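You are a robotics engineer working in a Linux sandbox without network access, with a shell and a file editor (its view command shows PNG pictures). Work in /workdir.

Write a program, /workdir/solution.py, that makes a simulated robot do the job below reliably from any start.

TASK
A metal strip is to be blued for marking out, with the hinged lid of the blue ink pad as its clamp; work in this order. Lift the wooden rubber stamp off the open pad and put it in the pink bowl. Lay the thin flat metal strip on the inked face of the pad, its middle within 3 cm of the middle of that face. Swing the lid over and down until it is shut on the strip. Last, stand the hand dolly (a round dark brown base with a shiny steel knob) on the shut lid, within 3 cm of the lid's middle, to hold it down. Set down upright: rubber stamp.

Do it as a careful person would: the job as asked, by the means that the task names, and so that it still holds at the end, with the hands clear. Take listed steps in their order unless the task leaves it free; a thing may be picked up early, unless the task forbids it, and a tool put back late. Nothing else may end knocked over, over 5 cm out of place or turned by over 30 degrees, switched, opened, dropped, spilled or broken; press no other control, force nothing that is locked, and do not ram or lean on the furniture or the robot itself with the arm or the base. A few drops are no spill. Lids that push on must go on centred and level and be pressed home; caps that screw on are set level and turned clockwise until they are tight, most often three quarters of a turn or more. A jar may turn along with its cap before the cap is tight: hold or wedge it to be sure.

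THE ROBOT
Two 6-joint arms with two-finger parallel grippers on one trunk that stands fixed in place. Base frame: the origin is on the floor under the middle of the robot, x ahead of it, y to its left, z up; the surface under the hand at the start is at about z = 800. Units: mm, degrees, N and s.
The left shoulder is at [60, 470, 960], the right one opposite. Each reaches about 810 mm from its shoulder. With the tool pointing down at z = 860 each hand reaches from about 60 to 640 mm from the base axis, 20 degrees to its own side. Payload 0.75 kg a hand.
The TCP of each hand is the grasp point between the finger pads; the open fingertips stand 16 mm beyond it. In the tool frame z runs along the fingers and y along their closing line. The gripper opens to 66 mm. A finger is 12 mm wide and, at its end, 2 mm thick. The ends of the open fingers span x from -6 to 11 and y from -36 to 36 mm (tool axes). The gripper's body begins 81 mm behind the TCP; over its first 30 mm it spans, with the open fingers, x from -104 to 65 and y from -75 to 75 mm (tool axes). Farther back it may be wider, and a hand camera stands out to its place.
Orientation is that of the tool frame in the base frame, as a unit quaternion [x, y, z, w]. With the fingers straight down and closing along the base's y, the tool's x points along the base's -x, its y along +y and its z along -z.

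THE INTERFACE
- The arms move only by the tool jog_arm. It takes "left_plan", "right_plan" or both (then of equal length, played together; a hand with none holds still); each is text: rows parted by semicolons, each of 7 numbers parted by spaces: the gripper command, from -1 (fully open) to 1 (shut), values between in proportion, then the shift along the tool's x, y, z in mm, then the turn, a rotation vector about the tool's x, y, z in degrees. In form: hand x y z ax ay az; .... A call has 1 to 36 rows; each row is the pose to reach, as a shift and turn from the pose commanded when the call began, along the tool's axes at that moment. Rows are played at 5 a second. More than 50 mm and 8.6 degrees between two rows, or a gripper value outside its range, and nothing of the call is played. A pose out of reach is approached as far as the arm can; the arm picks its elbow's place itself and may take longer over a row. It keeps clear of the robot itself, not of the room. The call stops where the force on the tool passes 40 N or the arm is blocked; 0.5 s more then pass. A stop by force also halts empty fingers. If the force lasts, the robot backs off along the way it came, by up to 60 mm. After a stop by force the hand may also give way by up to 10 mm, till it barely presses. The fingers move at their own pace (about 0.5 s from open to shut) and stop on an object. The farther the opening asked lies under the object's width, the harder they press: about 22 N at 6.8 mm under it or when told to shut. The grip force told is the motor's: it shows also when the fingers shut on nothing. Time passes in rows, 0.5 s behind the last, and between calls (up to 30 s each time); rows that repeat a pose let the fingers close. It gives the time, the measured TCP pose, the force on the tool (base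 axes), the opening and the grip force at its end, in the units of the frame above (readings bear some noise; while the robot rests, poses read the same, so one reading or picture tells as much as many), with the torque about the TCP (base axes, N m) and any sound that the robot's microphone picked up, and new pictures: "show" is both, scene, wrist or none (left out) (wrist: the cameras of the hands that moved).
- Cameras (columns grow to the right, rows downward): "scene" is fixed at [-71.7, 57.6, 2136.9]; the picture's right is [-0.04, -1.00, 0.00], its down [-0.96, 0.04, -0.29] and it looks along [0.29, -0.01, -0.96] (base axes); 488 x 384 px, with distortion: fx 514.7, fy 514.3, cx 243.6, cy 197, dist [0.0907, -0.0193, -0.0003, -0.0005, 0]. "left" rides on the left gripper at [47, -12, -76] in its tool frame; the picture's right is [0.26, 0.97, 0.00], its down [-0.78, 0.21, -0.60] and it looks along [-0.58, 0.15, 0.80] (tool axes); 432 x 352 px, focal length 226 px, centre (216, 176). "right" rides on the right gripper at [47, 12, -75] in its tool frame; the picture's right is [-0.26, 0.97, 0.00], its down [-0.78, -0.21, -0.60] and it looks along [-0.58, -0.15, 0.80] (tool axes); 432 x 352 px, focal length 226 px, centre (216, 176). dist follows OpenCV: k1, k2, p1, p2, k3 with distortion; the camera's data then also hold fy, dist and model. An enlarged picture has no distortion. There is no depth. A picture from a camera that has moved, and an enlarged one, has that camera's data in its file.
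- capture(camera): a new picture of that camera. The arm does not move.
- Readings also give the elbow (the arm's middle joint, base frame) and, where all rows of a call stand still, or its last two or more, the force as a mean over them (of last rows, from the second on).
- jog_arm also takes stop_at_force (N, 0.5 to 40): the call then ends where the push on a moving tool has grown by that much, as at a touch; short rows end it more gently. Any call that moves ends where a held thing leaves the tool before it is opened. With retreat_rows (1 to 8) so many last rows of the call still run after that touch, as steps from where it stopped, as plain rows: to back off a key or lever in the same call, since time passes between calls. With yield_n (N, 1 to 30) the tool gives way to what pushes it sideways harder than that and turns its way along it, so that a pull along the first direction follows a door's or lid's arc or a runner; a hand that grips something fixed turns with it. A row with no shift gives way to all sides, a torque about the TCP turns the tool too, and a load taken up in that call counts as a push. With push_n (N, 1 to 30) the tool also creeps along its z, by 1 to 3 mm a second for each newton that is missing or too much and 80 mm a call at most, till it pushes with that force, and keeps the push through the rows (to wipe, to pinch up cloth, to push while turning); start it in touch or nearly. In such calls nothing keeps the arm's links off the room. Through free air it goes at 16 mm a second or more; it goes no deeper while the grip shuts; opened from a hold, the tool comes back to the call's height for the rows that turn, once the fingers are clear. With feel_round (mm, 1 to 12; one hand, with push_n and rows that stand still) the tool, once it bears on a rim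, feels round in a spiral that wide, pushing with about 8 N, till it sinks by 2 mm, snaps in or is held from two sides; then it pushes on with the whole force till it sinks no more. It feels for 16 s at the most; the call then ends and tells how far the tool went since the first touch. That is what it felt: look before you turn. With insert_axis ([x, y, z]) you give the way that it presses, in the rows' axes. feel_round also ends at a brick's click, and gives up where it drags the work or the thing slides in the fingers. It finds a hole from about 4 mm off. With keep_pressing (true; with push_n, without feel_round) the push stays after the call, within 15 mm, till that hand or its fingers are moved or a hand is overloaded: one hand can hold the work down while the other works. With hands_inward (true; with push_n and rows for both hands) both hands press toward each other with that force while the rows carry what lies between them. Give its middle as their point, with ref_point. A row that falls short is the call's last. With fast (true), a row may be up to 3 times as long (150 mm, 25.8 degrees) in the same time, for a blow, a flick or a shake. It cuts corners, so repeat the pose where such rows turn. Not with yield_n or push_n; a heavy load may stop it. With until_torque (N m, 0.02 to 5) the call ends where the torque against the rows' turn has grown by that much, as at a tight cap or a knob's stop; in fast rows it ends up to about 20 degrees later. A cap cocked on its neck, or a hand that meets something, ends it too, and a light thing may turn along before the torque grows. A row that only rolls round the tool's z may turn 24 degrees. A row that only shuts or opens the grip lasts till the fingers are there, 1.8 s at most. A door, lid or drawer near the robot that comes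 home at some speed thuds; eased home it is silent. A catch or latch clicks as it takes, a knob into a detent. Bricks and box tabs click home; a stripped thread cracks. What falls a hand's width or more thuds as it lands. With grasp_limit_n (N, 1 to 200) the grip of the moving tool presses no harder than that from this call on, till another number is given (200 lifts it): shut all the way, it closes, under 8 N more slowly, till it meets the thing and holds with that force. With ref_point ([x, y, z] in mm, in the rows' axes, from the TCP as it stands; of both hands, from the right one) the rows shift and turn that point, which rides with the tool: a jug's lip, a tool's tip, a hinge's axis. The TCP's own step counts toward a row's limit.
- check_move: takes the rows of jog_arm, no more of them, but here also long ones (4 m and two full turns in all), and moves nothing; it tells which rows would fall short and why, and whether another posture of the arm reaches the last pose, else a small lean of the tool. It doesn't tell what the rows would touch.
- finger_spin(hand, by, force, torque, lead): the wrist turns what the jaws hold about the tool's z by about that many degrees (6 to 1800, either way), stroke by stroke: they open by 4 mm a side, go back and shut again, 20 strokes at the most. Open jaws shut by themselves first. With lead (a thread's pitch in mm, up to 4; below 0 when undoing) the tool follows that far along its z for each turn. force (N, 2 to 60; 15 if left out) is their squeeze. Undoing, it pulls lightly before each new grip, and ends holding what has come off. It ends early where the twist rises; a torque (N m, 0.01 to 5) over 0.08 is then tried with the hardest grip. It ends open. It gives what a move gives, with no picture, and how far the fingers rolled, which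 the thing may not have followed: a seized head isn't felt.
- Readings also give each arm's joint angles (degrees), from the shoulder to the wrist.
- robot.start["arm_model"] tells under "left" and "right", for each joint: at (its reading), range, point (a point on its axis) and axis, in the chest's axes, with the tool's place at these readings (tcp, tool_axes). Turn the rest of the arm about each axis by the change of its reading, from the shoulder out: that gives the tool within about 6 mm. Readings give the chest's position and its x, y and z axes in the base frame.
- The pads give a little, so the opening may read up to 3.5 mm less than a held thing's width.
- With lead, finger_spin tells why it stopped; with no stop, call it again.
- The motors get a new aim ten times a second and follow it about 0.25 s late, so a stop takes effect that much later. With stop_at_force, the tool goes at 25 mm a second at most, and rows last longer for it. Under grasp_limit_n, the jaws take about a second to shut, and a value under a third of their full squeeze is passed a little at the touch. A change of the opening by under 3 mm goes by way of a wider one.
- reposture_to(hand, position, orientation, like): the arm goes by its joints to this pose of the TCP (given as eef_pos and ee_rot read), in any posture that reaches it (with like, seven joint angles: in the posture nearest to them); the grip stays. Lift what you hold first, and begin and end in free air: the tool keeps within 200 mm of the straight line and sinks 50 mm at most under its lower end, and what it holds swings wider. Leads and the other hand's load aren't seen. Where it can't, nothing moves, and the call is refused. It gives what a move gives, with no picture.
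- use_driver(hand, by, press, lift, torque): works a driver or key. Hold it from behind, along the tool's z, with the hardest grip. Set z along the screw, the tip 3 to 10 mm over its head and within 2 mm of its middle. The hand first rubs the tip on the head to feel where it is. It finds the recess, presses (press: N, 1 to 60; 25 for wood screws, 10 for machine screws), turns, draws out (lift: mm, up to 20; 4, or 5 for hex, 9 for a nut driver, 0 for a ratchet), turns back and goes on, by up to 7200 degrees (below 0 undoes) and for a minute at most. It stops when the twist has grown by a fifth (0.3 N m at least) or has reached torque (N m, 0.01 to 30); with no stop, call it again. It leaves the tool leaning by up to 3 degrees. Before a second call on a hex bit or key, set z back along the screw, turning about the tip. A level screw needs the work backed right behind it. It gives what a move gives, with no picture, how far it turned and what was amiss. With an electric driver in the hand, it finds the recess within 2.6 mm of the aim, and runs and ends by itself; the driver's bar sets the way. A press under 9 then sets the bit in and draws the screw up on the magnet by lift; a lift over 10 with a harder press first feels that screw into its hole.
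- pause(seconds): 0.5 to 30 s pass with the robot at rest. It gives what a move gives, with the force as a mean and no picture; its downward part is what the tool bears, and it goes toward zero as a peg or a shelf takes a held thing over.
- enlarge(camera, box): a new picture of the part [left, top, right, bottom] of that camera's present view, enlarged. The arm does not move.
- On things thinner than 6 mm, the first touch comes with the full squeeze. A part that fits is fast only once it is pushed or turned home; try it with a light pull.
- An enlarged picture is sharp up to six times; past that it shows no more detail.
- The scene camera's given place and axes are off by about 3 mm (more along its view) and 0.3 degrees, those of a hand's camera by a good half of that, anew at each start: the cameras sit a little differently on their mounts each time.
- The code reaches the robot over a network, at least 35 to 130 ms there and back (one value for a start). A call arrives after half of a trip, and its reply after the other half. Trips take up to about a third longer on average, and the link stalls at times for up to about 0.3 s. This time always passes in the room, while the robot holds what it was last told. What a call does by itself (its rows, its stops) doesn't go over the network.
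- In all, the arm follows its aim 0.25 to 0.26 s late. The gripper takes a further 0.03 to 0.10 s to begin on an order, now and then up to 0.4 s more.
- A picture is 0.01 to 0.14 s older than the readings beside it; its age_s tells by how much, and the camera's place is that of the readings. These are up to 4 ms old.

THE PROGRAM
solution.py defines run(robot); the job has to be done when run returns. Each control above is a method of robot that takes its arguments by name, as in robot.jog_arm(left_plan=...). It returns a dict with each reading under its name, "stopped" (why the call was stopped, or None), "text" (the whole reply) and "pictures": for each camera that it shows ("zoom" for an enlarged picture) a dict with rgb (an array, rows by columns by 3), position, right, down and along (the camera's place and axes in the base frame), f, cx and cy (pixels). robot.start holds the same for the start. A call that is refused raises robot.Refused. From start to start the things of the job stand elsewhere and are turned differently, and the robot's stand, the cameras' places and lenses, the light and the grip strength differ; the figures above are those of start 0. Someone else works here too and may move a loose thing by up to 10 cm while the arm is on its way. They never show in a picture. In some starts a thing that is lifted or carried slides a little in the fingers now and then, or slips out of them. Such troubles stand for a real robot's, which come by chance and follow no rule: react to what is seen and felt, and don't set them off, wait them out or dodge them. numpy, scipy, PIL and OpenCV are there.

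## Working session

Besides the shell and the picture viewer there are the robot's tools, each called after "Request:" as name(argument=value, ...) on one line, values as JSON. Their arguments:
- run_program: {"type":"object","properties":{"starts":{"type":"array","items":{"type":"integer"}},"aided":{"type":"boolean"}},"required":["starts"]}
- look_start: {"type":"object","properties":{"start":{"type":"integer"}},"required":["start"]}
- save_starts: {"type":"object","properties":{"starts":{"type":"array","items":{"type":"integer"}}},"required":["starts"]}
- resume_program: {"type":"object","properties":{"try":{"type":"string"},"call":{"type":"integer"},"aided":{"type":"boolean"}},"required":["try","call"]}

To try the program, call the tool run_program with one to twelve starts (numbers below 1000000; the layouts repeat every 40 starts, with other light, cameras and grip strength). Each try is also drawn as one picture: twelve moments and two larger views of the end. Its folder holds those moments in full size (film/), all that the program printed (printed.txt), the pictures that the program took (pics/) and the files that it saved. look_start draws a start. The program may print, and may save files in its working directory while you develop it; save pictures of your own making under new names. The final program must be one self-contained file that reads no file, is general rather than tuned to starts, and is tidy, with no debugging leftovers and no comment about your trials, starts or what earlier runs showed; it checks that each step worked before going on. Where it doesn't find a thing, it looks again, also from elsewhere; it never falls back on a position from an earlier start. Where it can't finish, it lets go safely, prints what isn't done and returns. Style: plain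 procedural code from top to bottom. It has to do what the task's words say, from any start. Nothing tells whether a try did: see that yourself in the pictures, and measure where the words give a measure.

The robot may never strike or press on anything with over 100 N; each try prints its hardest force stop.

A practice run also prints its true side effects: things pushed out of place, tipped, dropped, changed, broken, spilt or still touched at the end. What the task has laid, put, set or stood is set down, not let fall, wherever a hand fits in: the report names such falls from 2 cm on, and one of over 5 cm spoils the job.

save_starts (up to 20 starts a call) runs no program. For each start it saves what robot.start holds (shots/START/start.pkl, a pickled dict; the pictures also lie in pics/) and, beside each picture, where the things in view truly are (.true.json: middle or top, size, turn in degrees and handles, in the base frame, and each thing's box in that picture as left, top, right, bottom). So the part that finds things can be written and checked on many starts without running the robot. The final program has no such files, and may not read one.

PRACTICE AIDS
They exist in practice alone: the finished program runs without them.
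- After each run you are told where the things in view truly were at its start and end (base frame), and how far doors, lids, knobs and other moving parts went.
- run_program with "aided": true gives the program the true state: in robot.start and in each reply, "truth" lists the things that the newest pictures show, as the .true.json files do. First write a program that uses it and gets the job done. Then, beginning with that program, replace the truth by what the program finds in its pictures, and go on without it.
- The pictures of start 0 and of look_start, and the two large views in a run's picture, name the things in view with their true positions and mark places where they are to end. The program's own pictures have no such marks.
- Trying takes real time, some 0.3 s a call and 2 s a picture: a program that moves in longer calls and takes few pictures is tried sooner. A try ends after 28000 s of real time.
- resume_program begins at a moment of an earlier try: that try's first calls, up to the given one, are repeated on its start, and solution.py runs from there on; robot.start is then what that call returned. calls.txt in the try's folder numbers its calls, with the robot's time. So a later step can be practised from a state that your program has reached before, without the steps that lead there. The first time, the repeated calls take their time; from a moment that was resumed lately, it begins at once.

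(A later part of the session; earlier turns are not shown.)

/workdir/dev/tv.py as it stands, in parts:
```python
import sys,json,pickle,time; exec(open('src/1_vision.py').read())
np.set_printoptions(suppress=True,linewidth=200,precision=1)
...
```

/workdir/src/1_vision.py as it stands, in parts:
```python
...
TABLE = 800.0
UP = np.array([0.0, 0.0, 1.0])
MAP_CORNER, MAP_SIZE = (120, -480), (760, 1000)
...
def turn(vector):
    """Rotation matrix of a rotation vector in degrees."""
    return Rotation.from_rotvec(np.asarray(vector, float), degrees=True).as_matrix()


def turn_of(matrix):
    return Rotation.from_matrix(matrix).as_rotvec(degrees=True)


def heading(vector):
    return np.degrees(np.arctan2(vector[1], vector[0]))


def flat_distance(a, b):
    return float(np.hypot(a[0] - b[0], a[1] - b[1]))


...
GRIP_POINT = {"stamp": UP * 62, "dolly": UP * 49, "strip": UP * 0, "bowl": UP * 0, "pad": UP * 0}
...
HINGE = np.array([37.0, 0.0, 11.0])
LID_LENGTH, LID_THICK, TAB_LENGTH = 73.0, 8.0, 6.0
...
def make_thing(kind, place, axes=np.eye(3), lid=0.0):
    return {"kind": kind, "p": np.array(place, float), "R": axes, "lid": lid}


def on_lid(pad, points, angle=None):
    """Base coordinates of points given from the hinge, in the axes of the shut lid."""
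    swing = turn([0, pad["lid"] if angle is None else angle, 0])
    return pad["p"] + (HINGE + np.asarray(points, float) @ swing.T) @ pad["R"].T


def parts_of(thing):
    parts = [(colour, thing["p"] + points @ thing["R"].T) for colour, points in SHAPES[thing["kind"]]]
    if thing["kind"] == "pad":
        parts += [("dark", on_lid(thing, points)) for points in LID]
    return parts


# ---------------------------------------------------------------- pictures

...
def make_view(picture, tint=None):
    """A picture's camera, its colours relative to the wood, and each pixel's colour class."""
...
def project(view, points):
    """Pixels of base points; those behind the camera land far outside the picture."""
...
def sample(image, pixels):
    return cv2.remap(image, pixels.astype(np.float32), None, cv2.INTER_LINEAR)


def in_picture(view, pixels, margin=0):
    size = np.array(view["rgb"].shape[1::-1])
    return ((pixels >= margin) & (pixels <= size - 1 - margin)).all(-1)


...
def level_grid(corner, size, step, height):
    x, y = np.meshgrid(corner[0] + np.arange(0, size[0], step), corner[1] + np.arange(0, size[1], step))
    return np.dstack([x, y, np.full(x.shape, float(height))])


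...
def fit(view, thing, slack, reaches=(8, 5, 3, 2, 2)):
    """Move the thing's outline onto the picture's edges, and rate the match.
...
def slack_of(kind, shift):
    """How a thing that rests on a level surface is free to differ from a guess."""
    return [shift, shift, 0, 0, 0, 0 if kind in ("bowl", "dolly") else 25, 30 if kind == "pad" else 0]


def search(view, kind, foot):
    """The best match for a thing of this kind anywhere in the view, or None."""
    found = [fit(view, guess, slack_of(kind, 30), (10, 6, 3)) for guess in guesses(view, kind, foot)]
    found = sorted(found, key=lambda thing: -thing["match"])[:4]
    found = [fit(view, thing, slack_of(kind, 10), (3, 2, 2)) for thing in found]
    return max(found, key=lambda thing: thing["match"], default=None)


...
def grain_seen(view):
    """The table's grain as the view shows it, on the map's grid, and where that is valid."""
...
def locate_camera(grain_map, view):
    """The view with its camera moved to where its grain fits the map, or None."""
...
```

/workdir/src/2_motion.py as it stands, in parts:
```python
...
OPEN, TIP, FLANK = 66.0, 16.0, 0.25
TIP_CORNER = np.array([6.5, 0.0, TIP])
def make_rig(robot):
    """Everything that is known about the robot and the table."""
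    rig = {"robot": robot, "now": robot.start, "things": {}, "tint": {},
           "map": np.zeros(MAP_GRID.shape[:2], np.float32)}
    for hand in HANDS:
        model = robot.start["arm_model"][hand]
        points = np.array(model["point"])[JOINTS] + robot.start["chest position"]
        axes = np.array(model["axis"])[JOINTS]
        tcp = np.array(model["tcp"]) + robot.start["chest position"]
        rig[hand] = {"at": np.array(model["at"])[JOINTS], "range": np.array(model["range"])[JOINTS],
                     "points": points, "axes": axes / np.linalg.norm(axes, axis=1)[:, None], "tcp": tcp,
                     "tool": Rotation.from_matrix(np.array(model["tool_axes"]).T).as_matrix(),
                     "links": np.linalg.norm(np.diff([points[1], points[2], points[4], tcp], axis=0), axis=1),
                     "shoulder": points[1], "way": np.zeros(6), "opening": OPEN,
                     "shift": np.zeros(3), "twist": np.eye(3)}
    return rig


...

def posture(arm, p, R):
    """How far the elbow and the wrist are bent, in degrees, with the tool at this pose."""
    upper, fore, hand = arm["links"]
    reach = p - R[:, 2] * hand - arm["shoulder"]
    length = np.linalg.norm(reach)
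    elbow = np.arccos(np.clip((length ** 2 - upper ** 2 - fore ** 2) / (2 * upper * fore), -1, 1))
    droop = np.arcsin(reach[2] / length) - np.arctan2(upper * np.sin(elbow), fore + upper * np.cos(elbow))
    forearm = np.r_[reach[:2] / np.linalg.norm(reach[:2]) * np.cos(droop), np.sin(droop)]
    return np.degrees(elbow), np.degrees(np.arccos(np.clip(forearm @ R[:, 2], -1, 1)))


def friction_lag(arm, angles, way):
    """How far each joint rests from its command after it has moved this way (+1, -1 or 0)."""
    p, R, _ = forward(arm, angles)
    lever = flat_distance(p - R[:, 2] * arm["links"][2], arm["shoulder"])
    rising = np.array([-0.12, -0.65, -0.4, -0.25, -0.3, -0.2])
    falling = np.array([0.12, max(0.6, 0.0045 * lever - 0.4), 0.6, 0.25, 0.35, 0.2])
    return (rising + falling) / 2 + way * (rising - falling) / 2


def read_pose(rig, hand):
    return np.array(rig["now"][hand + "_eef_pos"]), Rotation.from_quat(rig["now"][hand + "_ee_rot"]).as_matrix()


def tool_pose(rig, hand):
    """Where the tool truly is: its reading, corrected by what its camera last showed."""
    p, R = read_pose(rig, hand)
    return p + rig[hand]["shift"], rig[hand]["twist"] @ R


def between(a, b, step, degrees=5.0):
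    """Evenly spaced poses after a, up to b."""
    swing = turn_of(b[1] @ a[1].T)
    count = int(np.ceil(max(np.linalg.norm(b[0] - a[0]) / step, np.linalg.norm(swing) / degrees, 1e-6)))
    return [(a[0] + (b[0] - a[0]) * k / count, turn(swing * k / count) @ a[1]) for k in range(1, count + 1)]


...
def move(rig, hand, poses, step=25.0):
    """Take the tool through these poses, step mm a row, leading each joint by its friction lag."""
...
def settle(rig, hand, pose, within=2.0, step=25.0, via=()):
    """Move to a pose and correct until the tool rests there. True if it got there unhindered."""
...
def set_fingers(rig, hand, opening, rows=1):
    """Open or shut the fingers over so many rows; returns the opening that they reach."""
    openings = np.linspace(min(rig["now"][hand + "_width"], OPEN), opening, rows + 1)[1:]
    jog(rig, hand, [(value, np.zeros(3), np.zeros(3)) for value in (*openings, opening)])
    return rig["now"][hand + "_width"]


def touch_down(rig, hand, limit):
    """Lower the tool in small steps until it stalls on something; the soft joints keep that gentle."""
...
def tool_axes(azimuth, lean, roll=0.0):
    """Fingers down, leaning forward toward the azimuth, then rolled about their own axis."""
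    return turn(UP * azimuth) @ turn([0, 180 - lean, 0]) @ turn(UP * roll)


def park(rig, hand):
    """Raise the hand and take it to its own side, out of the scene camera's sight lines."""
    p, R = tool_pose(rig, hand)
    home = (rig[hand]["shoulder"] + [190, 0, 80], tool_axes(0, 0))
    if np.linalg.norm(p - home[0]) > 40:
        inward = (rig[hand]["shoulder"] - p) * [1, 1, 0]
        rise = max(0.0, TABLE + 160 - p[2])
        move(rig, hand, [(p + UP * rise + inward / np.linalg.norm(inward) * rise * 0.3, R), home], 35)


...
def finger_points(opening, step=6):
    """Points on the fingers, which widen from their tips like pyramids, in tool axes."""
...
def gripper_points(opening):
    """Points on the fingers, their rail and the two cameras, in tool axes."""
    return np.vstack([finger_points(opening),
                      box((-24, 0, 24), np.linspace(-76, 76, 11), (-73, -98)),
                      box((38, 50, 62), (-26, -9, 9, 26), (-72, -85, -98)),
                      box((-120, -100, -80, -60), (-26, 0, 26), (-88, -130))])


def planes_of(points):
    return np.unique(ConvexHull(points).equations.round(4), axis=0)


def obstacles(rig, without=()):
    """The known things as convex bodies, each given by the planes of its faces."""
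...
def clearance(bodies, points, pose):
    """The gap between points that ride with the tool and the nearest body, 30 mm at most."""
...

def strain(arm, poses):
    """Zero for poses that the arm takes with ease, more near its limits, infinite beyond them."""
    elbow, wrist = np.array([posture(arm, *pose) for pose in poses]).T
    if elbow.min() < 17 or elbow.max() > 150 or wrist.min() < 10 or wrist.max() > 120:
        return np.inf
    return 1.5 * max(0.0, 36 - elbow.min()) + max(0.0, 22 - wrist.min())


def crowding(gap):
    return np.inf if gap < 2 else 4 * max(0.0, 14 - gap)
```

View /workdir/dev/a.png

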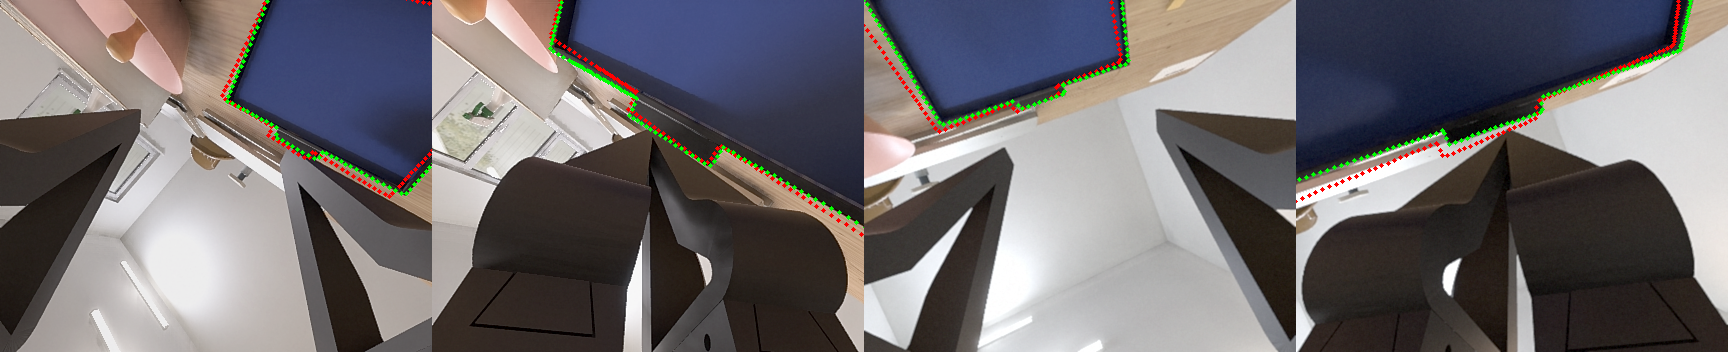

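```bash
cd /workdir && cp -r src dev/src_v1 && python3 - <<'E'
def rep(a,b):
    global s
    assert s.count(a)==1,(s.count(a),a); s=s.replace(a,b)
s=open('src/2_motion.py').read()
a=s.index('def posture('); b=s.index('def friction_lag(')
s=s[:a]+'''def posture(arm, p, R):
    """The upper arm's slope, the bends of elbow and wrist and the rolls of forearm and hand at this pose."""
    upper, fore, hand = arm["links"]
    reach = p - R[:, 2] * hand - arm["shoulder"]
    length = np.linalg.norm(reach)
    elbow = np.arccos(np.clip((length ** 2 - upper ** 2 - fore ** 2) / (2 * upper * fore), -1, 1))
    droop = np.arcsin(reach[2] / length) - np.arctan2(upper * np.sin(elbow), fore + upper * np.cos(elbow))
    x, y, z = R.T @ turn(UP * heading(reach)) @ turn([0, -np.degrees(droop), 0])
    return np.degrees([droop + elbow, elbow, np.arccos(np.clip(z[0], -1, 1)),
                       np.arctan2(z[1], -z[2]), np.arctan2(y[0], -x[0])])


'''+s[b:]
a=s.index('def strain('); b=s.index('def crowding(')
s=s[:a]+'''def strain(arm, poses):
    """Zero for poses that the arm takes with ease, more near its limits, infinite beyond them."""
    slope, elbow, wrist, forearm_roll, hand_roll = np.array([posture(arm, *pose) for pose in poses]).T
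    if (slope.min() < 11 or elbow.min() < 17 or elbow.max() > 150 or wrist.min() < 10 or wrist.max() > 120
            or np.abs(forearm_roll).max() > 110 or np.abs(hand_roll).max() > 160):
        return np.inf
    return 1.5 * max(0.0, 36 - elbow.min()) + max(0.0, 22 - wrist.min())


'''+s[b:]
s+='''

def cheapest(plans):
    return min((plan for plan in plans if plan and np.isfinite(plan["cost"])), key=lambda plan: plan["cost"],
               default=None)


def clear_path(bodies, points, start, end):
    """Poses from start to end in which the points pass as low as is safe over the bodies."""
    path = [start] + between(start, end, 15)
    heights = []
    for p, R in path:
        rise = 0.0
        while clearance(bodies, points, (p + UP * rise, R)) < 14 and rise < 150:
            rise += 4
        heights.append(p[2] + rise)
    return [(np.r_[p[:2], max(heights[max(0, i - 1):i + 2])], R) for i, (p, R) in enumerate(path)]
'''
rep('''def park(rig, hand):''','''def stand_off(pose, distance):
    """A pose back along the fingers and above the given one."""
    return pose[0] + unit(UP - pose[1][:, 2]) * distance, pose[1]


def raised(pose, height):
    return pose[0] + UP * height, pose[1]


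def azimuth_to(rig, hand, place):
    return heading(place - rig[hand]["shoulder"])


def park(rig, hand):''')
rep('''        inward = (rig[hand]["shoulder"] - p) * [1, 1, 0]
        rise = max(0.0, TABLE + 160 - p[2])
        move(rig, hand, [(p + UP * rise + inward / np.linalg.norm(inward) * rise * 0.3, R), home], 35)''','''        inward = unit((rig[hand]["shoulder"] - p) * [1, 1, 0])
        move(rig, hand, [(p + (UP + inward * 0.3) * max(0.0, TABLE + 160 - p[2]), R), home], 35)''')
open('src/2_motion.py','w').write(s)
s=open('src/1_vision.py').read()
rep('''def heading(vector):''','''def unit(vector):
    return vector / (np.linalg.norm(vector) + 1e-9)


def swing_to(start, end):
    """The shortest turn from one direction to another, as a rotation vector."""
    return unit(np.cross(start, end)) * np.degrees(np.arccos(np.clip(unit(start) @ unit(end), -1, 1)))


def tilt_of(thing):
    return np.linalg.norm(swing_to(thing["R"][:, 2], UP))


def heading(vector):''')
open('src/1_vision.py','w').write(s)
E
cat > src/3_job.py <<'E'


# ---------------------------------------------------------------- looking

KINDS = ("pad", "bowl", "stamp", "strip", "dolly")
FACE, LID_TOP, BOWL_FLOOR = 13.0, HINGE[2] + LID_THICK, 4.0
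GOOD_MATCH = 0.6


def take_view(rig, camera):
    view = make_view(rig["robot"].capture(camera=camera)["pictures"][camera], rig["tint"].get(camera))
    rig["tint"].setdefault(camera, view["tint"])
    return view


def close_view(rig, wide, place):
    """An enlarged scene picture of the table around a place; its grain goes into the map."""
    height, width = wide["rgb"].shape[:2]
    half = min(190 * wide["f"][0] / np.linalg.norm(place - wide["p"]), height / 2) * np.array([width / height, 1])
    middle = np.clip(project(wide, place), half, [width, height] - half)
    reply = rig["robot"].enlarge(camera="scene", box=[int(value) for value in (*(middle - half), *(middle + half))])
    view = make_view(reply["pictures"]["zoom"], wide["tint"])
    grain, valid = grain_seen(view)
    rig["map"][valid] = grain[valid]
    return view


def foot_height(rig, thing):
    """The height of the surface on which the thing rests."""
    pad, bowl = rig["things"].get("pad"), rig["things"].get("bowl")
    if thing["kind"] in ("pad", "bowl"):
        return TABLE
    if pad and (np.abs((thing["p"] - pad["p"]) @ pad["R"])[:2] < (36, 55)).all():
        return TABLE + (FACE if pad["lid"] > 30 else LID_TOP)
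    if bowl and flat_distance(thing["p"], bowl["p"]) < 60:
        return TABLE + BOWL_FLOOR
    return TABLE


def refit(rig, view, thing):
    """Fit the thing anew, resting on whatever is under it."""
    resting = dict(thing, p=np.r_[thing["p"][:2], foot_height(rig, thing)])
    return fit(view, resting, slack_of(thing["kind"], 10))


def survey(rig):
    """Park the hands and find the things with the scene camera."""
    for hand in HANDS:
        park(rig, hand)
    rig["wide"], closer = take_view(rig, "scene"), []
    for kind in KINDS:
        rig["things"].pop(kind, None)
        if kind == "strip" and rig["things"].get("pad", {"lid": 180})["lid"] < 75:
            continue
        thing = search(rig["wide"], kind, TABLE)
        if thing:
            thing = refit(rig, rig["wide"], thing)
            view = next((view for view in closer if in_picture(view, project(view, thing["p"]), 95)), None)
            if view is None:
                view = close_view(rig, rig["wide"], thing["p"])
                closer.append(view)
            thing = refit(rig, view, thing)
            note("  scene", kind, thing["p"], heading(thing["R"][:, 0]), thing["lid"], thing["match"])
            if thing["match"] > GOOD_MATCH:
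                rig["things"][kind] = thing


def hand_view(rig, hand):
    """A picture from the hand's camera. Where the grain tells its true place, that corrects the tool's pose."""
    arm, view = rig[hand], take_view(rig, hand)
    p, R = read_pose(rig, hand)
    lever, axes = view["p"] - p, view["R"]
    fingers = finger_points(rig["now"][hand + "_width"])
    view["fingers"] = [planes_of((fingers[fingers[:, 1] * side > 0] @ R.T - lever) @ axes) - [0, 0, 0, 1]
                       for side in (-1, 1)]
    view.update(p=p + arm["shift"] + arm["twist"] @ lever, R=arm["twist"] @ axes)
    located = locate_camera(rig["map"], view)
    if located:
        arm["twist"] = located["R"] @ axes.T
        arm["shift"] = located["p"] - arm["twist"] @ lever - p
    note("  locate", hand, located and located["support"], arm["shift"], turn_of(arm["twist"]))
    return dict(located or view, located=bool(located))


def sight(view, thing):
    """The thing as the hand's camera sees it near its expected place, or None."""
    yaw = 0 if thing["kind"] in ("bowl", "dolly") else 6
    slack = [8, 8, 1.5, 0, 0, yaw, 0] if view["located"] else [8, 8, 6, 1.5, 1.5, yaw, 0]
    seen = max((fit(view, thing, slack, reaches) for reaches in ((8, 5, 3, 2, 2), (28, 16, 8, 5, 3, 2))),
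               key=lambda thing: thing["match"])
    note("  sight", thing["kind"], seen["p"] - thing["p"], turn_of(seen["R"] @ thing["R"].T), seen["match"])
    return seen if seen["match"] > GOOD_MATCH and np.linalg.norm(seen["p"] - thing["p"]) < 25 else None


def approach(rig, hand, pose):
    """Come to a pose from above, stopping on the way to locate the hand where its camera sees the table."""
    p, R = pose
    to_upright = swing_to(R[:, 2], -UP)
    above = raised((p, turn(unit(to_upright) * max(0.0, np.linalg.norm(to_upright) - 32)) @ R),
                   max(0.0, TABLE + 150 - p[2]))
    inward = unit((rig[hand]["shoulder"] - p) * [1, 1, 0])
    above = min(((above[0] + inward * back, above[1]) for back in range(0, 160, 10)),
                key=lambda pose: strain(rig[hand], [pose]))
    rig[hand]["opening"] = OPEN
    if not move(rig, hand, [above], 30):
        return False
    hand_view(rig, hand)
    path = clear_path(obstacles(rig), gripper_points(OPEN), tool_pose(rig, hand), pose)
    return settle(rig, hand, path[-1], 5, 20, path[1:-1])


# ---------------------------------------------------------------- planning grips

def holding_pose(thing, held):
    """The tool's pose in which the thing lies as held, that is, as given in tool axes."""
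    R = thing["R"] @ held["R"].T
    return thing["p"] - R @ held["p"], R


def in_tool(thing, pose):
    return dict(thing, p=(thing["p"] - pose[0]) @ pose[1], R=pose[1].T @ thing["R"])


def from_tool(held, pose):
    return dict(held, p=pose[0] + pose[1] @ held["p"], R=pose[1] @ held["R"])


def grips(rig, hand, thing):
    """Ways to grip the thing, as (cost, tool pose, width between the fingers)."""
    for lean in range(0, 58, 4):
        if thing["kind"] == "strip":
            for quarter, along in [(90, 0), (90, -10), (90, 10), (270, 0), (270, -10), (270, 10), (0, 0), (180, 0)]:
                R = tool_axes(heading(thing["R"][:, 0]) + quarter, lean)
                point = thing["p"] + thing["R"][:, 1] * along - R @ [2.5 + min(lean / 6, 3), 0, TIP]
                point[2] = thing["p"][2] - (R @ TIP_CORNER)[2]
                yield (lean + abs(along), (point, R), 16.0) if quarter % 180 else (lean + 25, (point, R), 50.0)
        else:
            knob = thing["p"] + thing["R"] @ GRIP_POINT[thing["kind"]]
            for aside in (0, -20, 20, -45, 45):
                R = tool_axes(azimuth_to(rig, hand, knob) + aside, lean)
                yield lean + abs(aside) / 3, (knob - R @ [2.5, 0, 4], R), KNOB_WIDTH[thing["kind"]]


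def goal_on(base, kind):
    """Where a thing is to rest on the bowl or the pad."""
    return base["p"] + base["R"][:, 2] * {"stamp": BOWL_FLOOR, "strip": FACE, "dolly": LID_TOP}[kind]


def put_pose(held, R, goal, pad=None):
    """The tool's pose with axes R that rests the held thing on the goal; on a pad's face, away from its lid."""
    thing = from_tool(held, (np.zeros(3), R))
    points = np.vstack([points for _, points in parts_of(thing)] + [thing["p"]])
    if pad and held["kind"] == "strip":
        room = 28 - np.abs((points - thing["p"]) @ pad["R"][:, 0]).max()
        goal = goal - pad["R"][:, 0] * np.clip(room, 0, 8)
    return goal - np.r_[thing["p"][:2], points[:, 2].min()], R


def plan_put(rig, hand, held, width, goal, bodies, pad=None):
    """The tool's axes that suit the arm best for setting the held thing down upright at the goal."""
    level, points = held["R"].T, gripper_points(width + RELEASE[held["kind"]])
    facing = heading(np.cross(level[:, 1], UP))
    tips, price = ((0, 6, 12, 18, 24), 0.6) if held["kind"] == "strip" else ((0, -3, 3, -6, 6), 6)
    choices = sorted((abs(aside) / 5 + abs(tip) * price, aside, tip)
                     for aside in (0, -20, 20, -40, 40, -65, 65) for tip in tips)
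    best = None
    for cost, aside, tip in choices:
        if best and best["cost"] <= cost:
            break
        R = turn(UP * (azimuth_to(rig, hand, goal) + aside - facing)) @ level @ turn([0, -tip, 0])
        pose = put_pose(held, R, goal, pad)
        cost += strain(rig[hand], [pose, raised(pose, HOVER[held["kind"]])])
        if np.isfinite(cost):
            best = cheapest([best, {"cost": cost + crowding(clearance(bodies, points, pose)), "R": R}])
    return best


def plan_carry(rig, thing, goal, pad=None):
    """The hand and the grip that carry the thing to the goal with the least trouble, or None."""
    bodies = obstacles(rig, [thing["kind"]])
    choices = [(cost + strain(rig[hand], [pose, stand_off(pose, 70), raised(pose, 40)]), hand, pose, width)
               for hand in HANDS for cost, pose, width in grips(rig, hand, thing)]
    best = None
    for cost, hand, pose, width in sorted(choices, key=lambda choice: choice[0]):
        if cost >= (best["cost"] if best else np.inf):
            break
        opening = min(OPEN, width + (20 if thing["kind"] == "strip" else 30))
        cost += crowding(min(clearance(bodies, gripper_points(opening), stand_off(pose, back)) for back in (0, 25)))
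        held = in_tool(thing, pose)
        put = cost < (best["cost"] if best else np.inf) and plan_put(rig, hand, held, width, goal, bodies, pad)
        if put:
            best = cheapest([best, {"cost": cost + put["cost"], "hand": hand, "held": held, "width": width,
                                    "opening": opening, "goal": goal, "put": put["R"]}])
    return best


def free_spots(rig, view, near):
    """Places with bare table all around them, the nearest first."""
    grid = level_grid(MAP_CORNER, MAP_SIZE, 5, TABLE)
    bare = sample(view["is"]["wood"] + view["is"]["orange"] * 0.5, project(view, grid)) > 0.3
    room = 5 * cv2.distanceTransform(cv2.medianBlur(bare.astype(np.uint8), 3), cv2.DIST_L2, 3)
    spots = grid[::8, ::8][room[::8, ::8] > 60]
    return sorted((spot for spot in spots if all(flat_distance(spot, thing["p"]) > 75
                                                 for thing in rig["things"].values())),
                  key=lambda spot: flat_distance(spot, near))


def plan_relay(rig, thing, goal, pad):
    """A first carry to a free spot from which a second one reaches the goal."""
    plans = []
    for spot in free_spots(rig, rig["wide"], np.array([400.0, 0.0]))[:8]:
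        first = plan_carry(rig, thing, spot)
        second = first and plan_carry(rig, from_tool(first["held"], put_pose(first["held"], first["put"], spot)),
                                      goal, pad)
        if second:
            plans.append(dict(first, cost=first["cost"] + second["cost"] / 2 + 30, relay=True))
    return cheapest(plans)


# ---------------------------------------------------------------- picking and placing

KNOB_WIDTH = {"stamp": 28.0, "dolly": 36.0}
RELEASE = {"stamp": 22.0, "strip": 7.0, "dolly": 22.0}
HOVER = {"stamp": 60.0, "strip": 35.0, "dolly": 30.0}
BASE = {"stamp": "bowl", "strip": "pad", "dolly": "pad"}


def pick(rig, thing, plan):
    """Grip a thing, correcting by the hand's camera on the way down. True if the fingers hold it."""
    hand, hover = plan["hand"], 10 if thing["kind"] == "strip" else 0
    note("pick", thing["kind"], hand, plan["cost"], "z", holding_pose(thing, plan["held"])[1][:, 2] * 100, plan["put"][:, 2] * 100, plan["width"], plan["goal"])
    if not approach(rig, hand, stand_off(holding_pose(thing, plan["held"]), 70)):
        return False
    thing = sight(hand_view(rig, hand), thing)
    rig[hand]["opening"] = plan["opening"]
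    for attempt in range(4):
        if not thing:
            return False
        pose = raised(holding_pose(thing, plan["held"]), hover)
        miss = pose[0] - tool_pose(rig, hand)[0]
        if np.hypot(*miss[:2]) < 2.5 and abs(miss[2]) < 4 or attempt == 3:
            break
        if not settle(rig, hand, pose, 2, 10):
            return False
        thing = sight(hand_view(rig, hand), thing)
    note("  miss", miss)
    if hover:
        touch_down(rig, hand, 20)
    width = set_fingers(rig, hand, 0.0, 4)
    note("  width", width, rig["now"][hand + "_gripper_force"])
    held = in_tool(thing, tool_pose(rig, hand))
    rig["held"] = dict(held, p=held["p"] * [1, 0, 1] + plan["held"]["p"] * [0, 1, 0])
    return -6 < width - plan["width"] < 4


def check_hold(rig, plan, view):
    """Measure how the thing now sits in the fingers. True if it is still there."""
    hand = plan["hand"]
    pose = tool_pose(rig, hand)
    seen = fit(view, from_tool(rig["held"], pose), [4, 4, 4, 6, 6, 6, 0], (12, 8, 5, 3, 2))
    note("  hold", in_tool(seen, pose)["p"] + in_tool(seen, pose)["R"] @ GRIP_POINT[seen["kind"]], turn_of(in_tool(seen, pose)["R"] @ rig["held"]["R"].T), seen["match"], rig["now"][hand + "_width"])
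    if seen["match"] > GOOD_MATCH:
        rig["held"] = in_tool(seen, pose)
    return rig["now"][hand + "_width"] > plan["width"] / 4


def carry_to(rig, plan, goal, pad):
    """Carry the held thing to above the goal. Returns the hand's view there and the put, or None."""
    hand, held = plan["hand"], rig["held"]
    bodies = obstacles(rig, [held["kind"]])
    put = plan_put(rig, hand, held, plan["width"], goal, bodies, pad)
    load = np.vstack([points for _, points in parts_of(held)])
    points = np.vstack([gripper_points(plan["width"]), load, (load + np.roll(load, 1, 0)) / 2])
    above = raised(put_pose(held, put["R"] if put else plan["put"], goal, pad), HOVER[held["kind"]])
    move(rig, hand, clear_path(bodies, points, tool_pose(rig, hand), above), 20)
    view = hand_view(rig, hand)
    return view if check_hold(rig, plan, view) else None


def set_down(rig, plan, goal, pad):
    """Lower the held thing until it rests on the goal."""
    hand = plan["hand"]
    put = plan_put(rig, hand, rig["held"], plan["width"], goal, obstacles(rig, [rig["held"]["kind"]]), pad)
    pose = put_pose(rig["held"], put["R"] if put else tool_pose(rig, hand)[1], goal, pad)
    settle(rig, hand, raised(pose, 8), 3, 10, [(np.r_[pose[0][:2], tool_pose(rig, hand)[0][2]], pose[1])])
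    touched = touch_down(rig, hand, 14)
    note("  touch", touched, tool_pose(rig, hand)[0] - pose[0], "tilt", tilt_of(from_tool(rig["held"], tool_pose(rig, hand))))


def let_go(rig, hand, extra):
    """Open the fingers a little and draw the hand back."""
    set_fingers(rig, hand, min(OPEN, rig["now"][hand + "_width"] + extra), 4)
    move(rig, hand, [stand_off(tool_pose(rig, hand), 60)], 12)
    rig[hand]["opening"] = OPEN


def deliver(rig, plan):
    """Carry the held thing to its base, which may have been moved meanwhile, or to the planned relay spot."""
    hand, kind = plan["hand"], rig["held"]["kind"]
    move(rig, hand, [raised(tool_pose(rig, hand), 22)], 8)
    if not check_hold(rig, plan, hand_view(rig, hand)):
        return
    if plan.get("relay"):
        if carry_to(rig, plan, plan["goal"], None):
            set_down(rig, plan, plan["goal"], None)
        return
    base = rig["things"][BASE[kind]]
    view = carry_to(rig, plan, goal_on(base, kind), base)
    if view:
        base = rig["things"][BASE[kind]] = sight(view, base) or base
        set_down(rig, plan, goal_on(base, kind), base)


def bring(rig, kind):
    """One try at bringing a thing to its base."""
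    thing, base = rig["things"][kind], rig["things"][BASE[kind]]
    plan = plan_carry(rig, thing, goal_on(base, kind), base)
    if not plan or plan["cost"] > 80:
        plan = cheapest([plan, plan_relay(rig, thing, goal_on(base, kind), base)])
    if plan:
        if pick(rig, thing, plan):
            deliver(rig, plan)
        let_go(rig, plan["hand"], RELEASE[kind])


# ---------------------------------------------------------------- the lid

def pushing_axes(pad, azimuth, lean):
    """Tool axes with this lean, rolled so that the fingers' flank lies square against the lid's edge."""
    z = tool_axes(azimuth, lean)[:, 2]
    x = unit(np.cross(pad["R"][:, 1], z))
    return np.c_[x, np.cross(z, x), z]


def flank_angle(pad, R):
    """The angle of the lid at which it is parallel to the fingers' flank."""
    flank = R @ [-FLANK, 0, 1] @ pad["R"]
    return np.degrees(np.arctan2(-flank[2], flank[0]))


def lid_pose(pad, R, angle, overlap, gap):
    """The pose in which the shut fingers reach overlap mm past the lid's tab, gap mm off it."""
    parallel = flank_angle(pad, R)
    along = turn([0, min(angle - parallel, 0), 0]) @ (R @ [-FLANK, 0, 1] @ pad["R"])
    offset = along * overlap + turn([0, min(angle, parallel), 0]) @ UP * gap
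    return on_lid(pad, [-LID_LENGTH - TAB_LENGTH, 0, LID_THICK], angle) + pad["R"] @ offset - R @ TIP_CORNER, R


def lid_path(pad, first, last):
    """Poses behind the lid's tab and on through one stroke.

    A lid that leans back is drawn upright by fingers that rise as they go, or the light pad would slide.
    From there on they follow it down to just above the pad.
    """
    if pad["lid"] > UPRIGHT:
        return [lid_pose(pad, first, pad["lid"], 30, gap) for gap in (16, 4)] + [
            lid_pose(pad, first, pad["lid"] - 32, 10, 0)]
    return [lid_pose(pad, first, pad["lid"], 18, gap) for gap in (16, 4)] + [
        lid_pose(pad, turn(turn_of(last @ first.T) * share) @ first, pad["lid"] * (1 - share) + min(5, pad["lid"]) * share,
                 16 + 10 * share, 0) for share in np.linspace(0.1, 1, 10)]


def plan_lid(rig):
    """The hand, and the steepest tool axes that it can take at the start and the end of the next stroke."""
    pad, bodies, points = rig["things"]["pad"], obstacles(rig, ["pad", "strip"]), gripper_points(0)
    plans = []
    for hand in HANDS:
        firsts, lasts = [], []
        for lean in range(0, 64, 4):
            for aside in (0, -12, 12, -24, 24, -36, 36)[:7 if lean else 1]:
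                R = pushing_axes(pad, azimuth_to(rig, hand, pad["p"]) + aside, lean)
                path = lid_path(pad, R, R)
                cost = max(0.0, 76 - flank_angle(pad, R)) * (2 if pad["lid"] > UPRIGHT else 0.5) + lean / 3
                for poses, choices in ((path[:3], firsts), (path[:1:-3], lasts)):
                    effort = cost + strain(rig[hand], poses)
                    if np.isfinite(effort):
                        gap = min(clearance(bodies, points, pose) for pose in poses)
                        choices.append({"cost": effort + crowding(gap), "R": R})
        first, last = cheapest(firsts), cheapest(lasts)
        if first and last:
            plans.append({"cost": first["cost"] + last["cost"] / 2, "hand": hand, "first": first["R"], "last": last["R"]})
    return cheapest(plans)


def swing_lid(rig):
    """One stroke toward shutting the lid."""
    plan, pad = plan_lid(rig), rig["things"]["pad"]
    if not plan:
        return
    hand, axes = plan["hand"], (plan["first"], plan["last"])
    note("lid", hand, plan["cost"], "first", axes[0][:, 2] * 100, flank_angle(pad, axes[0]), "last", axes[1][:, 2] * 100, TRUTH())
    tab = on_lid(pad, [-LID_LENGTH, 0, 0])
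    if not approach(rig, hand, (tab + UP * 55 - pad["R"][:, 0] * 45, plan["first"])):
        return
    seen = sight(hand_view(rig, hand), pad)
    if not seen:
        return
    set_fingers(rig, hand, 0.0)
    start = lid_path(seen, *axes)[0]
    if settle(rig, hand, start, 3, 12, [stand_off(start, 25)]):
        path = lid_path(sight(hand_view(rig, hand), seen) or seen, *axes)
        settle(rig, hand, path[1], 1.5, 4)
        note("  start", tool_pose(rig, hand)[0] - path[1][0], TRUTH())
        if move(rig, hand, path[2:], 2.5 if pad["lid"] > UPRIGHT else 4) and pad["lid"] <= UPRIGHT:
            touch_down(rig, hand, 18)
        note("  end", tool_pose(rig, hand)[0] - path[-1][0], TRUTH())
    move(rig, hand, [stand_off(tool_pose(rig, hand), 50)], 12)
    rig[hand]["opening"] = OPEN


# ---------------------------------------------------------------- the job

UPRIGHT, SHUT = 103.0, 6.0
STEPS = {"stamp": "the stamp does not stand in the bowl", "strip": "the strip does not lie on the pad",
         "lid": "the lid is not shut", "dolly": "the dolly does not stand on the lid"}


def steps_left(rig):
    """The steps that the last survey does not show as done, in their order."""
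    pad, bowl, stamp, strip, dolly = (rig["things"].get(kind) for kind in KINDS)
    if pad and pad["lid"] >= 75:
        corners = strip and (parts_of(strip)[0][1] - pad["p"]) @ pad["R"]
        rig["strip laid"] = bool(strip and flat_distance(strip["p"], pad["p"]) < 22
                                 and (np.abs(corners[:, :2]) < (34, 53)).all())
    done = {"stamp": stamp and bowl and flat_distance(stamp["p"], bowl["p"]) < 30 and tilt_of(stamp) < 10,
            "strip": rig.get("strip laid"),
            "lid": pad and pad["lid"] < SHUT,
            "dolly": dolly and pad and flat_distance(dolly["p"], pad["p"]) < 18 and tilt_of(dolly) < 10}
    return [step for step in STEPS if not done[step]]


def run(robot):
    rig = make_rig(robot)
    tries = dict.fromkeys(STEPS, 0)
    survey(rig)
    while (left := steps_left(rig)) and tries[left[0]] < 4:
        step = left[0]
        tries[step] += 1
        note("STEP", step, tries[step], "clock", rig["now"]["clock"])
        if step == "lid" and "pad" in rig["things"]:
            swing_lid(rig)
        elif step != "lid" and step in rig["things"] and BASE[step] in rig["things"]:
            bring(rig, step)
        survey(rig)
    for step in left:
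        print("Not done:", STEPS[step])
E
cat > src/0_note.py <<'E'
def note(*a):
    print(*[np.round(v, 1) if isinstance(v, (np.ndarray, np.floating)) else round(v, 2) if isinstance(v, float) else v for v in a])
E
cat > dev/tp.py <<'E'
exec(open('dev/rp.py').read())
import time
L=lambda R:int(round(np.degrees(np.arccos(np.clip(-R[2,2],-1,1)))))
for s in map(int,sys.argv[1:]):
    S=pickle.load(open(f'shots/{s}/start.pkl','rb')); T={t['name']:t.get('centre',t.get('top')) for t in json.load(open(f'shots/{s}/pics/000_scene.true.json'))['things']}
    rig=make_rig(types.SimpleNamespace(start=S)); t0=time.time(); rig['wide']=make_view(S['pictures']['scene']); th=rig['things']
    for k,n,z in (('pad','ink pad',800),('stamp','rubber stamp',813),('strip','aluminium offcut',800),('dolly','hand dolly',800),('bowl','pink bowl',800)):
        th[k]=make_thing(k,[*T[n][:2],z],lid=120.6*(k=='pad'))
    o=f'{s:2d}'
    def carry(k):
        b=th[BASE[k]]; g=goal_on(b,k); p=plan_carry(rig,th[k],g,b); o=f' {k} '
        sh=lambda p:'None' if not p else f"{p['hand'][0]} c{p['cost']:3.0f} {L(holding_pose(th[k],p['held'])[1]):2d}/{L(p['put']):2d}"+(' long' if p['width']==50 else '')
        o+=sh(p)
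        if not p or p['cost']>80:
            p=plan_relay(rig,th[k],g,b); o+=' RELAY '+sh(p)+str(p and p['goal'])
        th[k]['p']=g; return o
    def lid():
        p=plan_lid(rig); return ' None' if not p else f" {p['hand'][0]} c{p['cost']:3.0f} {L(p['first'])} f{90-flank_angle(th['pad'],p['first']):.0f}/{L(p['last'])}"
    o+=carry('stamp')+' |'+carry('strip')+' | lid'+lid(); th['pad']['lid']=95; o+=lid(); th['pad']['lid']=0
    o+=' |'+carry('dolly')
    print(o,f'{time.time()-t0:.1f}s')
E
python3 - <<'E'
exec(open('dev/rp.py').read())
log=load('015_start18'); rig=make_rig(types.SimpleNamespace(start=log[0][2]))
for n,k,o in log[::9]:
    if 'left_eef_pos' in o:
        rig['now']=o; print(posture(rig['left'],*read_pose(rig,'left')),o['left_joint angles'])
E
python3 dev/tp.py $(seq 0 39)
```

```text
[112.  113.6  88.   -2.6  -0.6] [-2.3, -33.3, 0.0, 124.8, 2.6, 88.0, 0.6]
[ 30.3  52.6  35.3   1.5 -38.7] [41.9, 48.4, 0.0, 63.8, -1.3, 35.3, 38.4]
 0 stamp r c 32 32/32 | strip l c 30  0/24 | lid l c  5 8 f15/0 l c  0 0 f14/0 | dolly l c  0  0/ 0 1.8s
 1 stamp r c 58 48/48 | strip l c 30  0/24 | lid l c 56 40 f30/16 l c 19 28 f23/16 | dolly l c  4  4/ 4 1.8s
 2 stamp r c 39 36/36 | strip l c 69 40/64 | lid r c184 52 f64/44 r c 53 48 f56/48 | dolly r c 38 28/28 1.0s
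 3 stamp r c 24 24/24 | strip l c 30  0/24 | lid l c  0 0 f14/0 l c  0 0 f14/0 | dolly l c  4  0/ 0 1.7s
 4 stamp r c 49 48/48 | strip l c 30  0/24 | lid l c112 48 f50/40 l c 37 36 f43/40 | dolly r c 51 40/40 1.7s
 5 stamp l c152 56/62 RELAY l c 50  0/ 0[400.  80. 800.] | strip l c 30  0/24 | lid l c 38 28 f25/8 l c 10 16 f20/8 | dolly l c 13 12/12 5.1s
 6 stamp l c125 56/59 RELAY l c 74 28/28[400.   0. 800.] | strip l c 56 16/40 | lid l c196 60 f69/40 l c 56 48 f59/48 | dolly l c 28 28/28 3.9s
 7 stamp r c 42 40/40 | strip l c 30  0/24 | lid l c 36 36 f23/16 l c 14 24 f19/16 | dolly l c  4  4/ 4 1.8s
 8 stamp r c 16 16/16 | strip l c 30  0/24 | lid l c  5 12 f14/0 l c  1 4 f14/0 | dolly l c  0  0/ 0 1.7s
 9 stamp r c 36 36/36 | strip l c 58 28/52 | lid l c116 48 f48/44 l c 37 40 f40/44 | dolly l c 24 24/24 1.4s
10 stamp r c 32 32/32 | strip l c 30  0/24 | lid r c 62 40 f31/28 r c 22 36 f21/28 | dolly r c 12 12/12 1.6s
11 stamp r c 37 36/36 | strip l c 58 24/48 | lid l c100 44 f46/36 l c 33 40 f35/36 | dolly r c 51 36/36 1.7s
12 stamp r c 43 40/40 | strip l c 30  0/24 | lid l c  0 0 f14/0 l c  0 0 f14/0 | dolly l c  0  0/ 0 1.9s
13 stamp r c 20 20/20 | strip l c 30  0/24 | lid l c 19 36 f16/16 l c 11 24 f15/16 | dolly r c  4  4/ 4 2.0s
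14 stamp r c 12 12/12 | strip l c 39  0/24 | lid r c 38 48 f22/24 r c 17 32 f17/24 | dolly r c 12 12/12 1.6s
15 stamp r c 52 48/48 | strip l c 30  0/24 | lid l c 61 44 f32/20 l c 21 24 f30/20 | dolly l c 12 12/12 1.8s
16 stamp r c 34 32/32 | strip l c 30  0/24 | lid l c 19 24 f17/8 l c  8 16 f16/8 | dolly r c 20 20/20 2.1s
17 stamp r c 32 32/32 | strip l c 30  0/24 | lid l c  5 8 f15/0 l c  0 0 f14/0 | dolly l c  0  0/ 0 1.8s
18 stamp r c 52 48/48 | strip l c 72 12/36 | lid l c160 56 f61/48 l c 48 44 f52/44 | dolly l c 28 28/28 1.5s
19 stamp r c  0  0/ 0 | strip l c 30  0/24 | lid l c  3 8 f13/0 l c  1 0 f14/0 | dolly r c  0  0/ 0 1.8s
20 stamp l c 49 40/40 | strip l c 30  0/24 | lid l c  0 0 f14/0 l c  0 0 f14/0 | dolly l c  0  0/ 0 1.8s
21 stamp r c 44 44/44 | strip l c 30  0/24 | lid l c 20 20 f19/4 l c  6 8 f19/4 | dolly l c 44 40/40 2.1s
22 stamp r c 32 32/32 | strip l c 36  8/32 | lid r c 77 44 f38/28 r c 26 40 f26/28 | dolly r c 13 12/12 1.3s
23 stamp r c 37 36/36 | strip l c 30  0/24 | lid l c 73 48 f30/28 l c 24 28 f31/28 | dolly r c 41 32/32 1.7s
24 stamp r c 12 12/12 | strip l c 30  0/24 | lid l c  1 4 f14/0 l c  0 0 f14/0 | dolly r c 12 12/12 1.9s
25 stamp r c 24 24/24 | strip l c 30  0/24 | lid l c  0 0 f14/0 l c  0 0 f14/0 | dolly l c 13 12/12 1.9s
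26 stamp r c 40 40/40 | strip l c113 28/46 long RELAY l c101 28/28 long[400. -40. 800.] | lid r c180 52 f61/44 r c 53 48 f56/48 | dolly r c 37 28/28 5.0s
27 stamp r c  0  0/ 0 | strip l c 30  0/24 | lid l c  3 8 f13/0 l c  0 0 f14/0 | dolly r c  0  0/ 0 1.9s
28 stamp r c 55 48/48 | strip l c 30  0/24 | lid l c 14 16 f19/0 l c  2 4 f15/0 | dolly l c  8  8/ 8 2.0s
29 stamp r c 24 24/24 | strip l c 30  0/24 | lid l c 21 28 f18/12 l c 10 20 f16/8 | dolly l c 21 20/20 1.9s
30 stamp r c  4  4/ 4 | strip l c 30  0/24 | lid l c  8 20 f13/8 r c  5 12 f13/4 | dolly r c  0  0/ 0 1.9s
31 stamp r c 32 32/32 | strip l c 30  0/24 | lid l c  8 12 f16/0 l c  2 4 f15/0 | dolly l c 16 16/16 1.8s
32 stamp r c 20 20/20 | strip l c 30  0/24 | lid l c 23 36 f18/16 l c 12 24 f16/16 | dolly r c 12 12/12 1.6s
33 stamp r c  0  0/ 0 | strip l c 30  0/24 | lid l c  3 8 f13/0 l c  1 4 f13/0 | dolly r c 12  0/ 0 1.7s
34 stamp r c 36 36/36 | strip l c105 52/76 RELAY l c112 52/52[360. -40. 800.] | lid r c 93 44 f38/32 r c 30 36 f32/28 | dolly r c 16 16/16 7.5s
35 stamp r c 44 44/44 | strip l c 73 36/60 | lid l c133 52 f55/44 l c 42 40 f48/40 | dolly r c 54 44/44 1.6s
36 stamp r c  8  8/ 8 | strip l c 30  0/24 | lid l c  0 0 f14/0 l c  0 0 f14/0 | dolly r c  4  4/ 4 1.8s
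37 stamp r c 20 20/20 | strip l c 30  0/24 | lid l c  5 12 f14/0 l c  1 4 f14/0 | dolly r c 13 12/12 1.9s
38 stamp r c 48 48/48 | strip l c 39  4/28 | lid l c163 56 f61/48 l c 49 48 f51/40 | dolly l c 52 48/48 1.3s
39 stamp r c 21 20/20 | strip l c 30  0/24 | lid r c 20 36 f16/16 r c 11 24 f15/16 | dolly r c  6  4/ 4 2.0s
```

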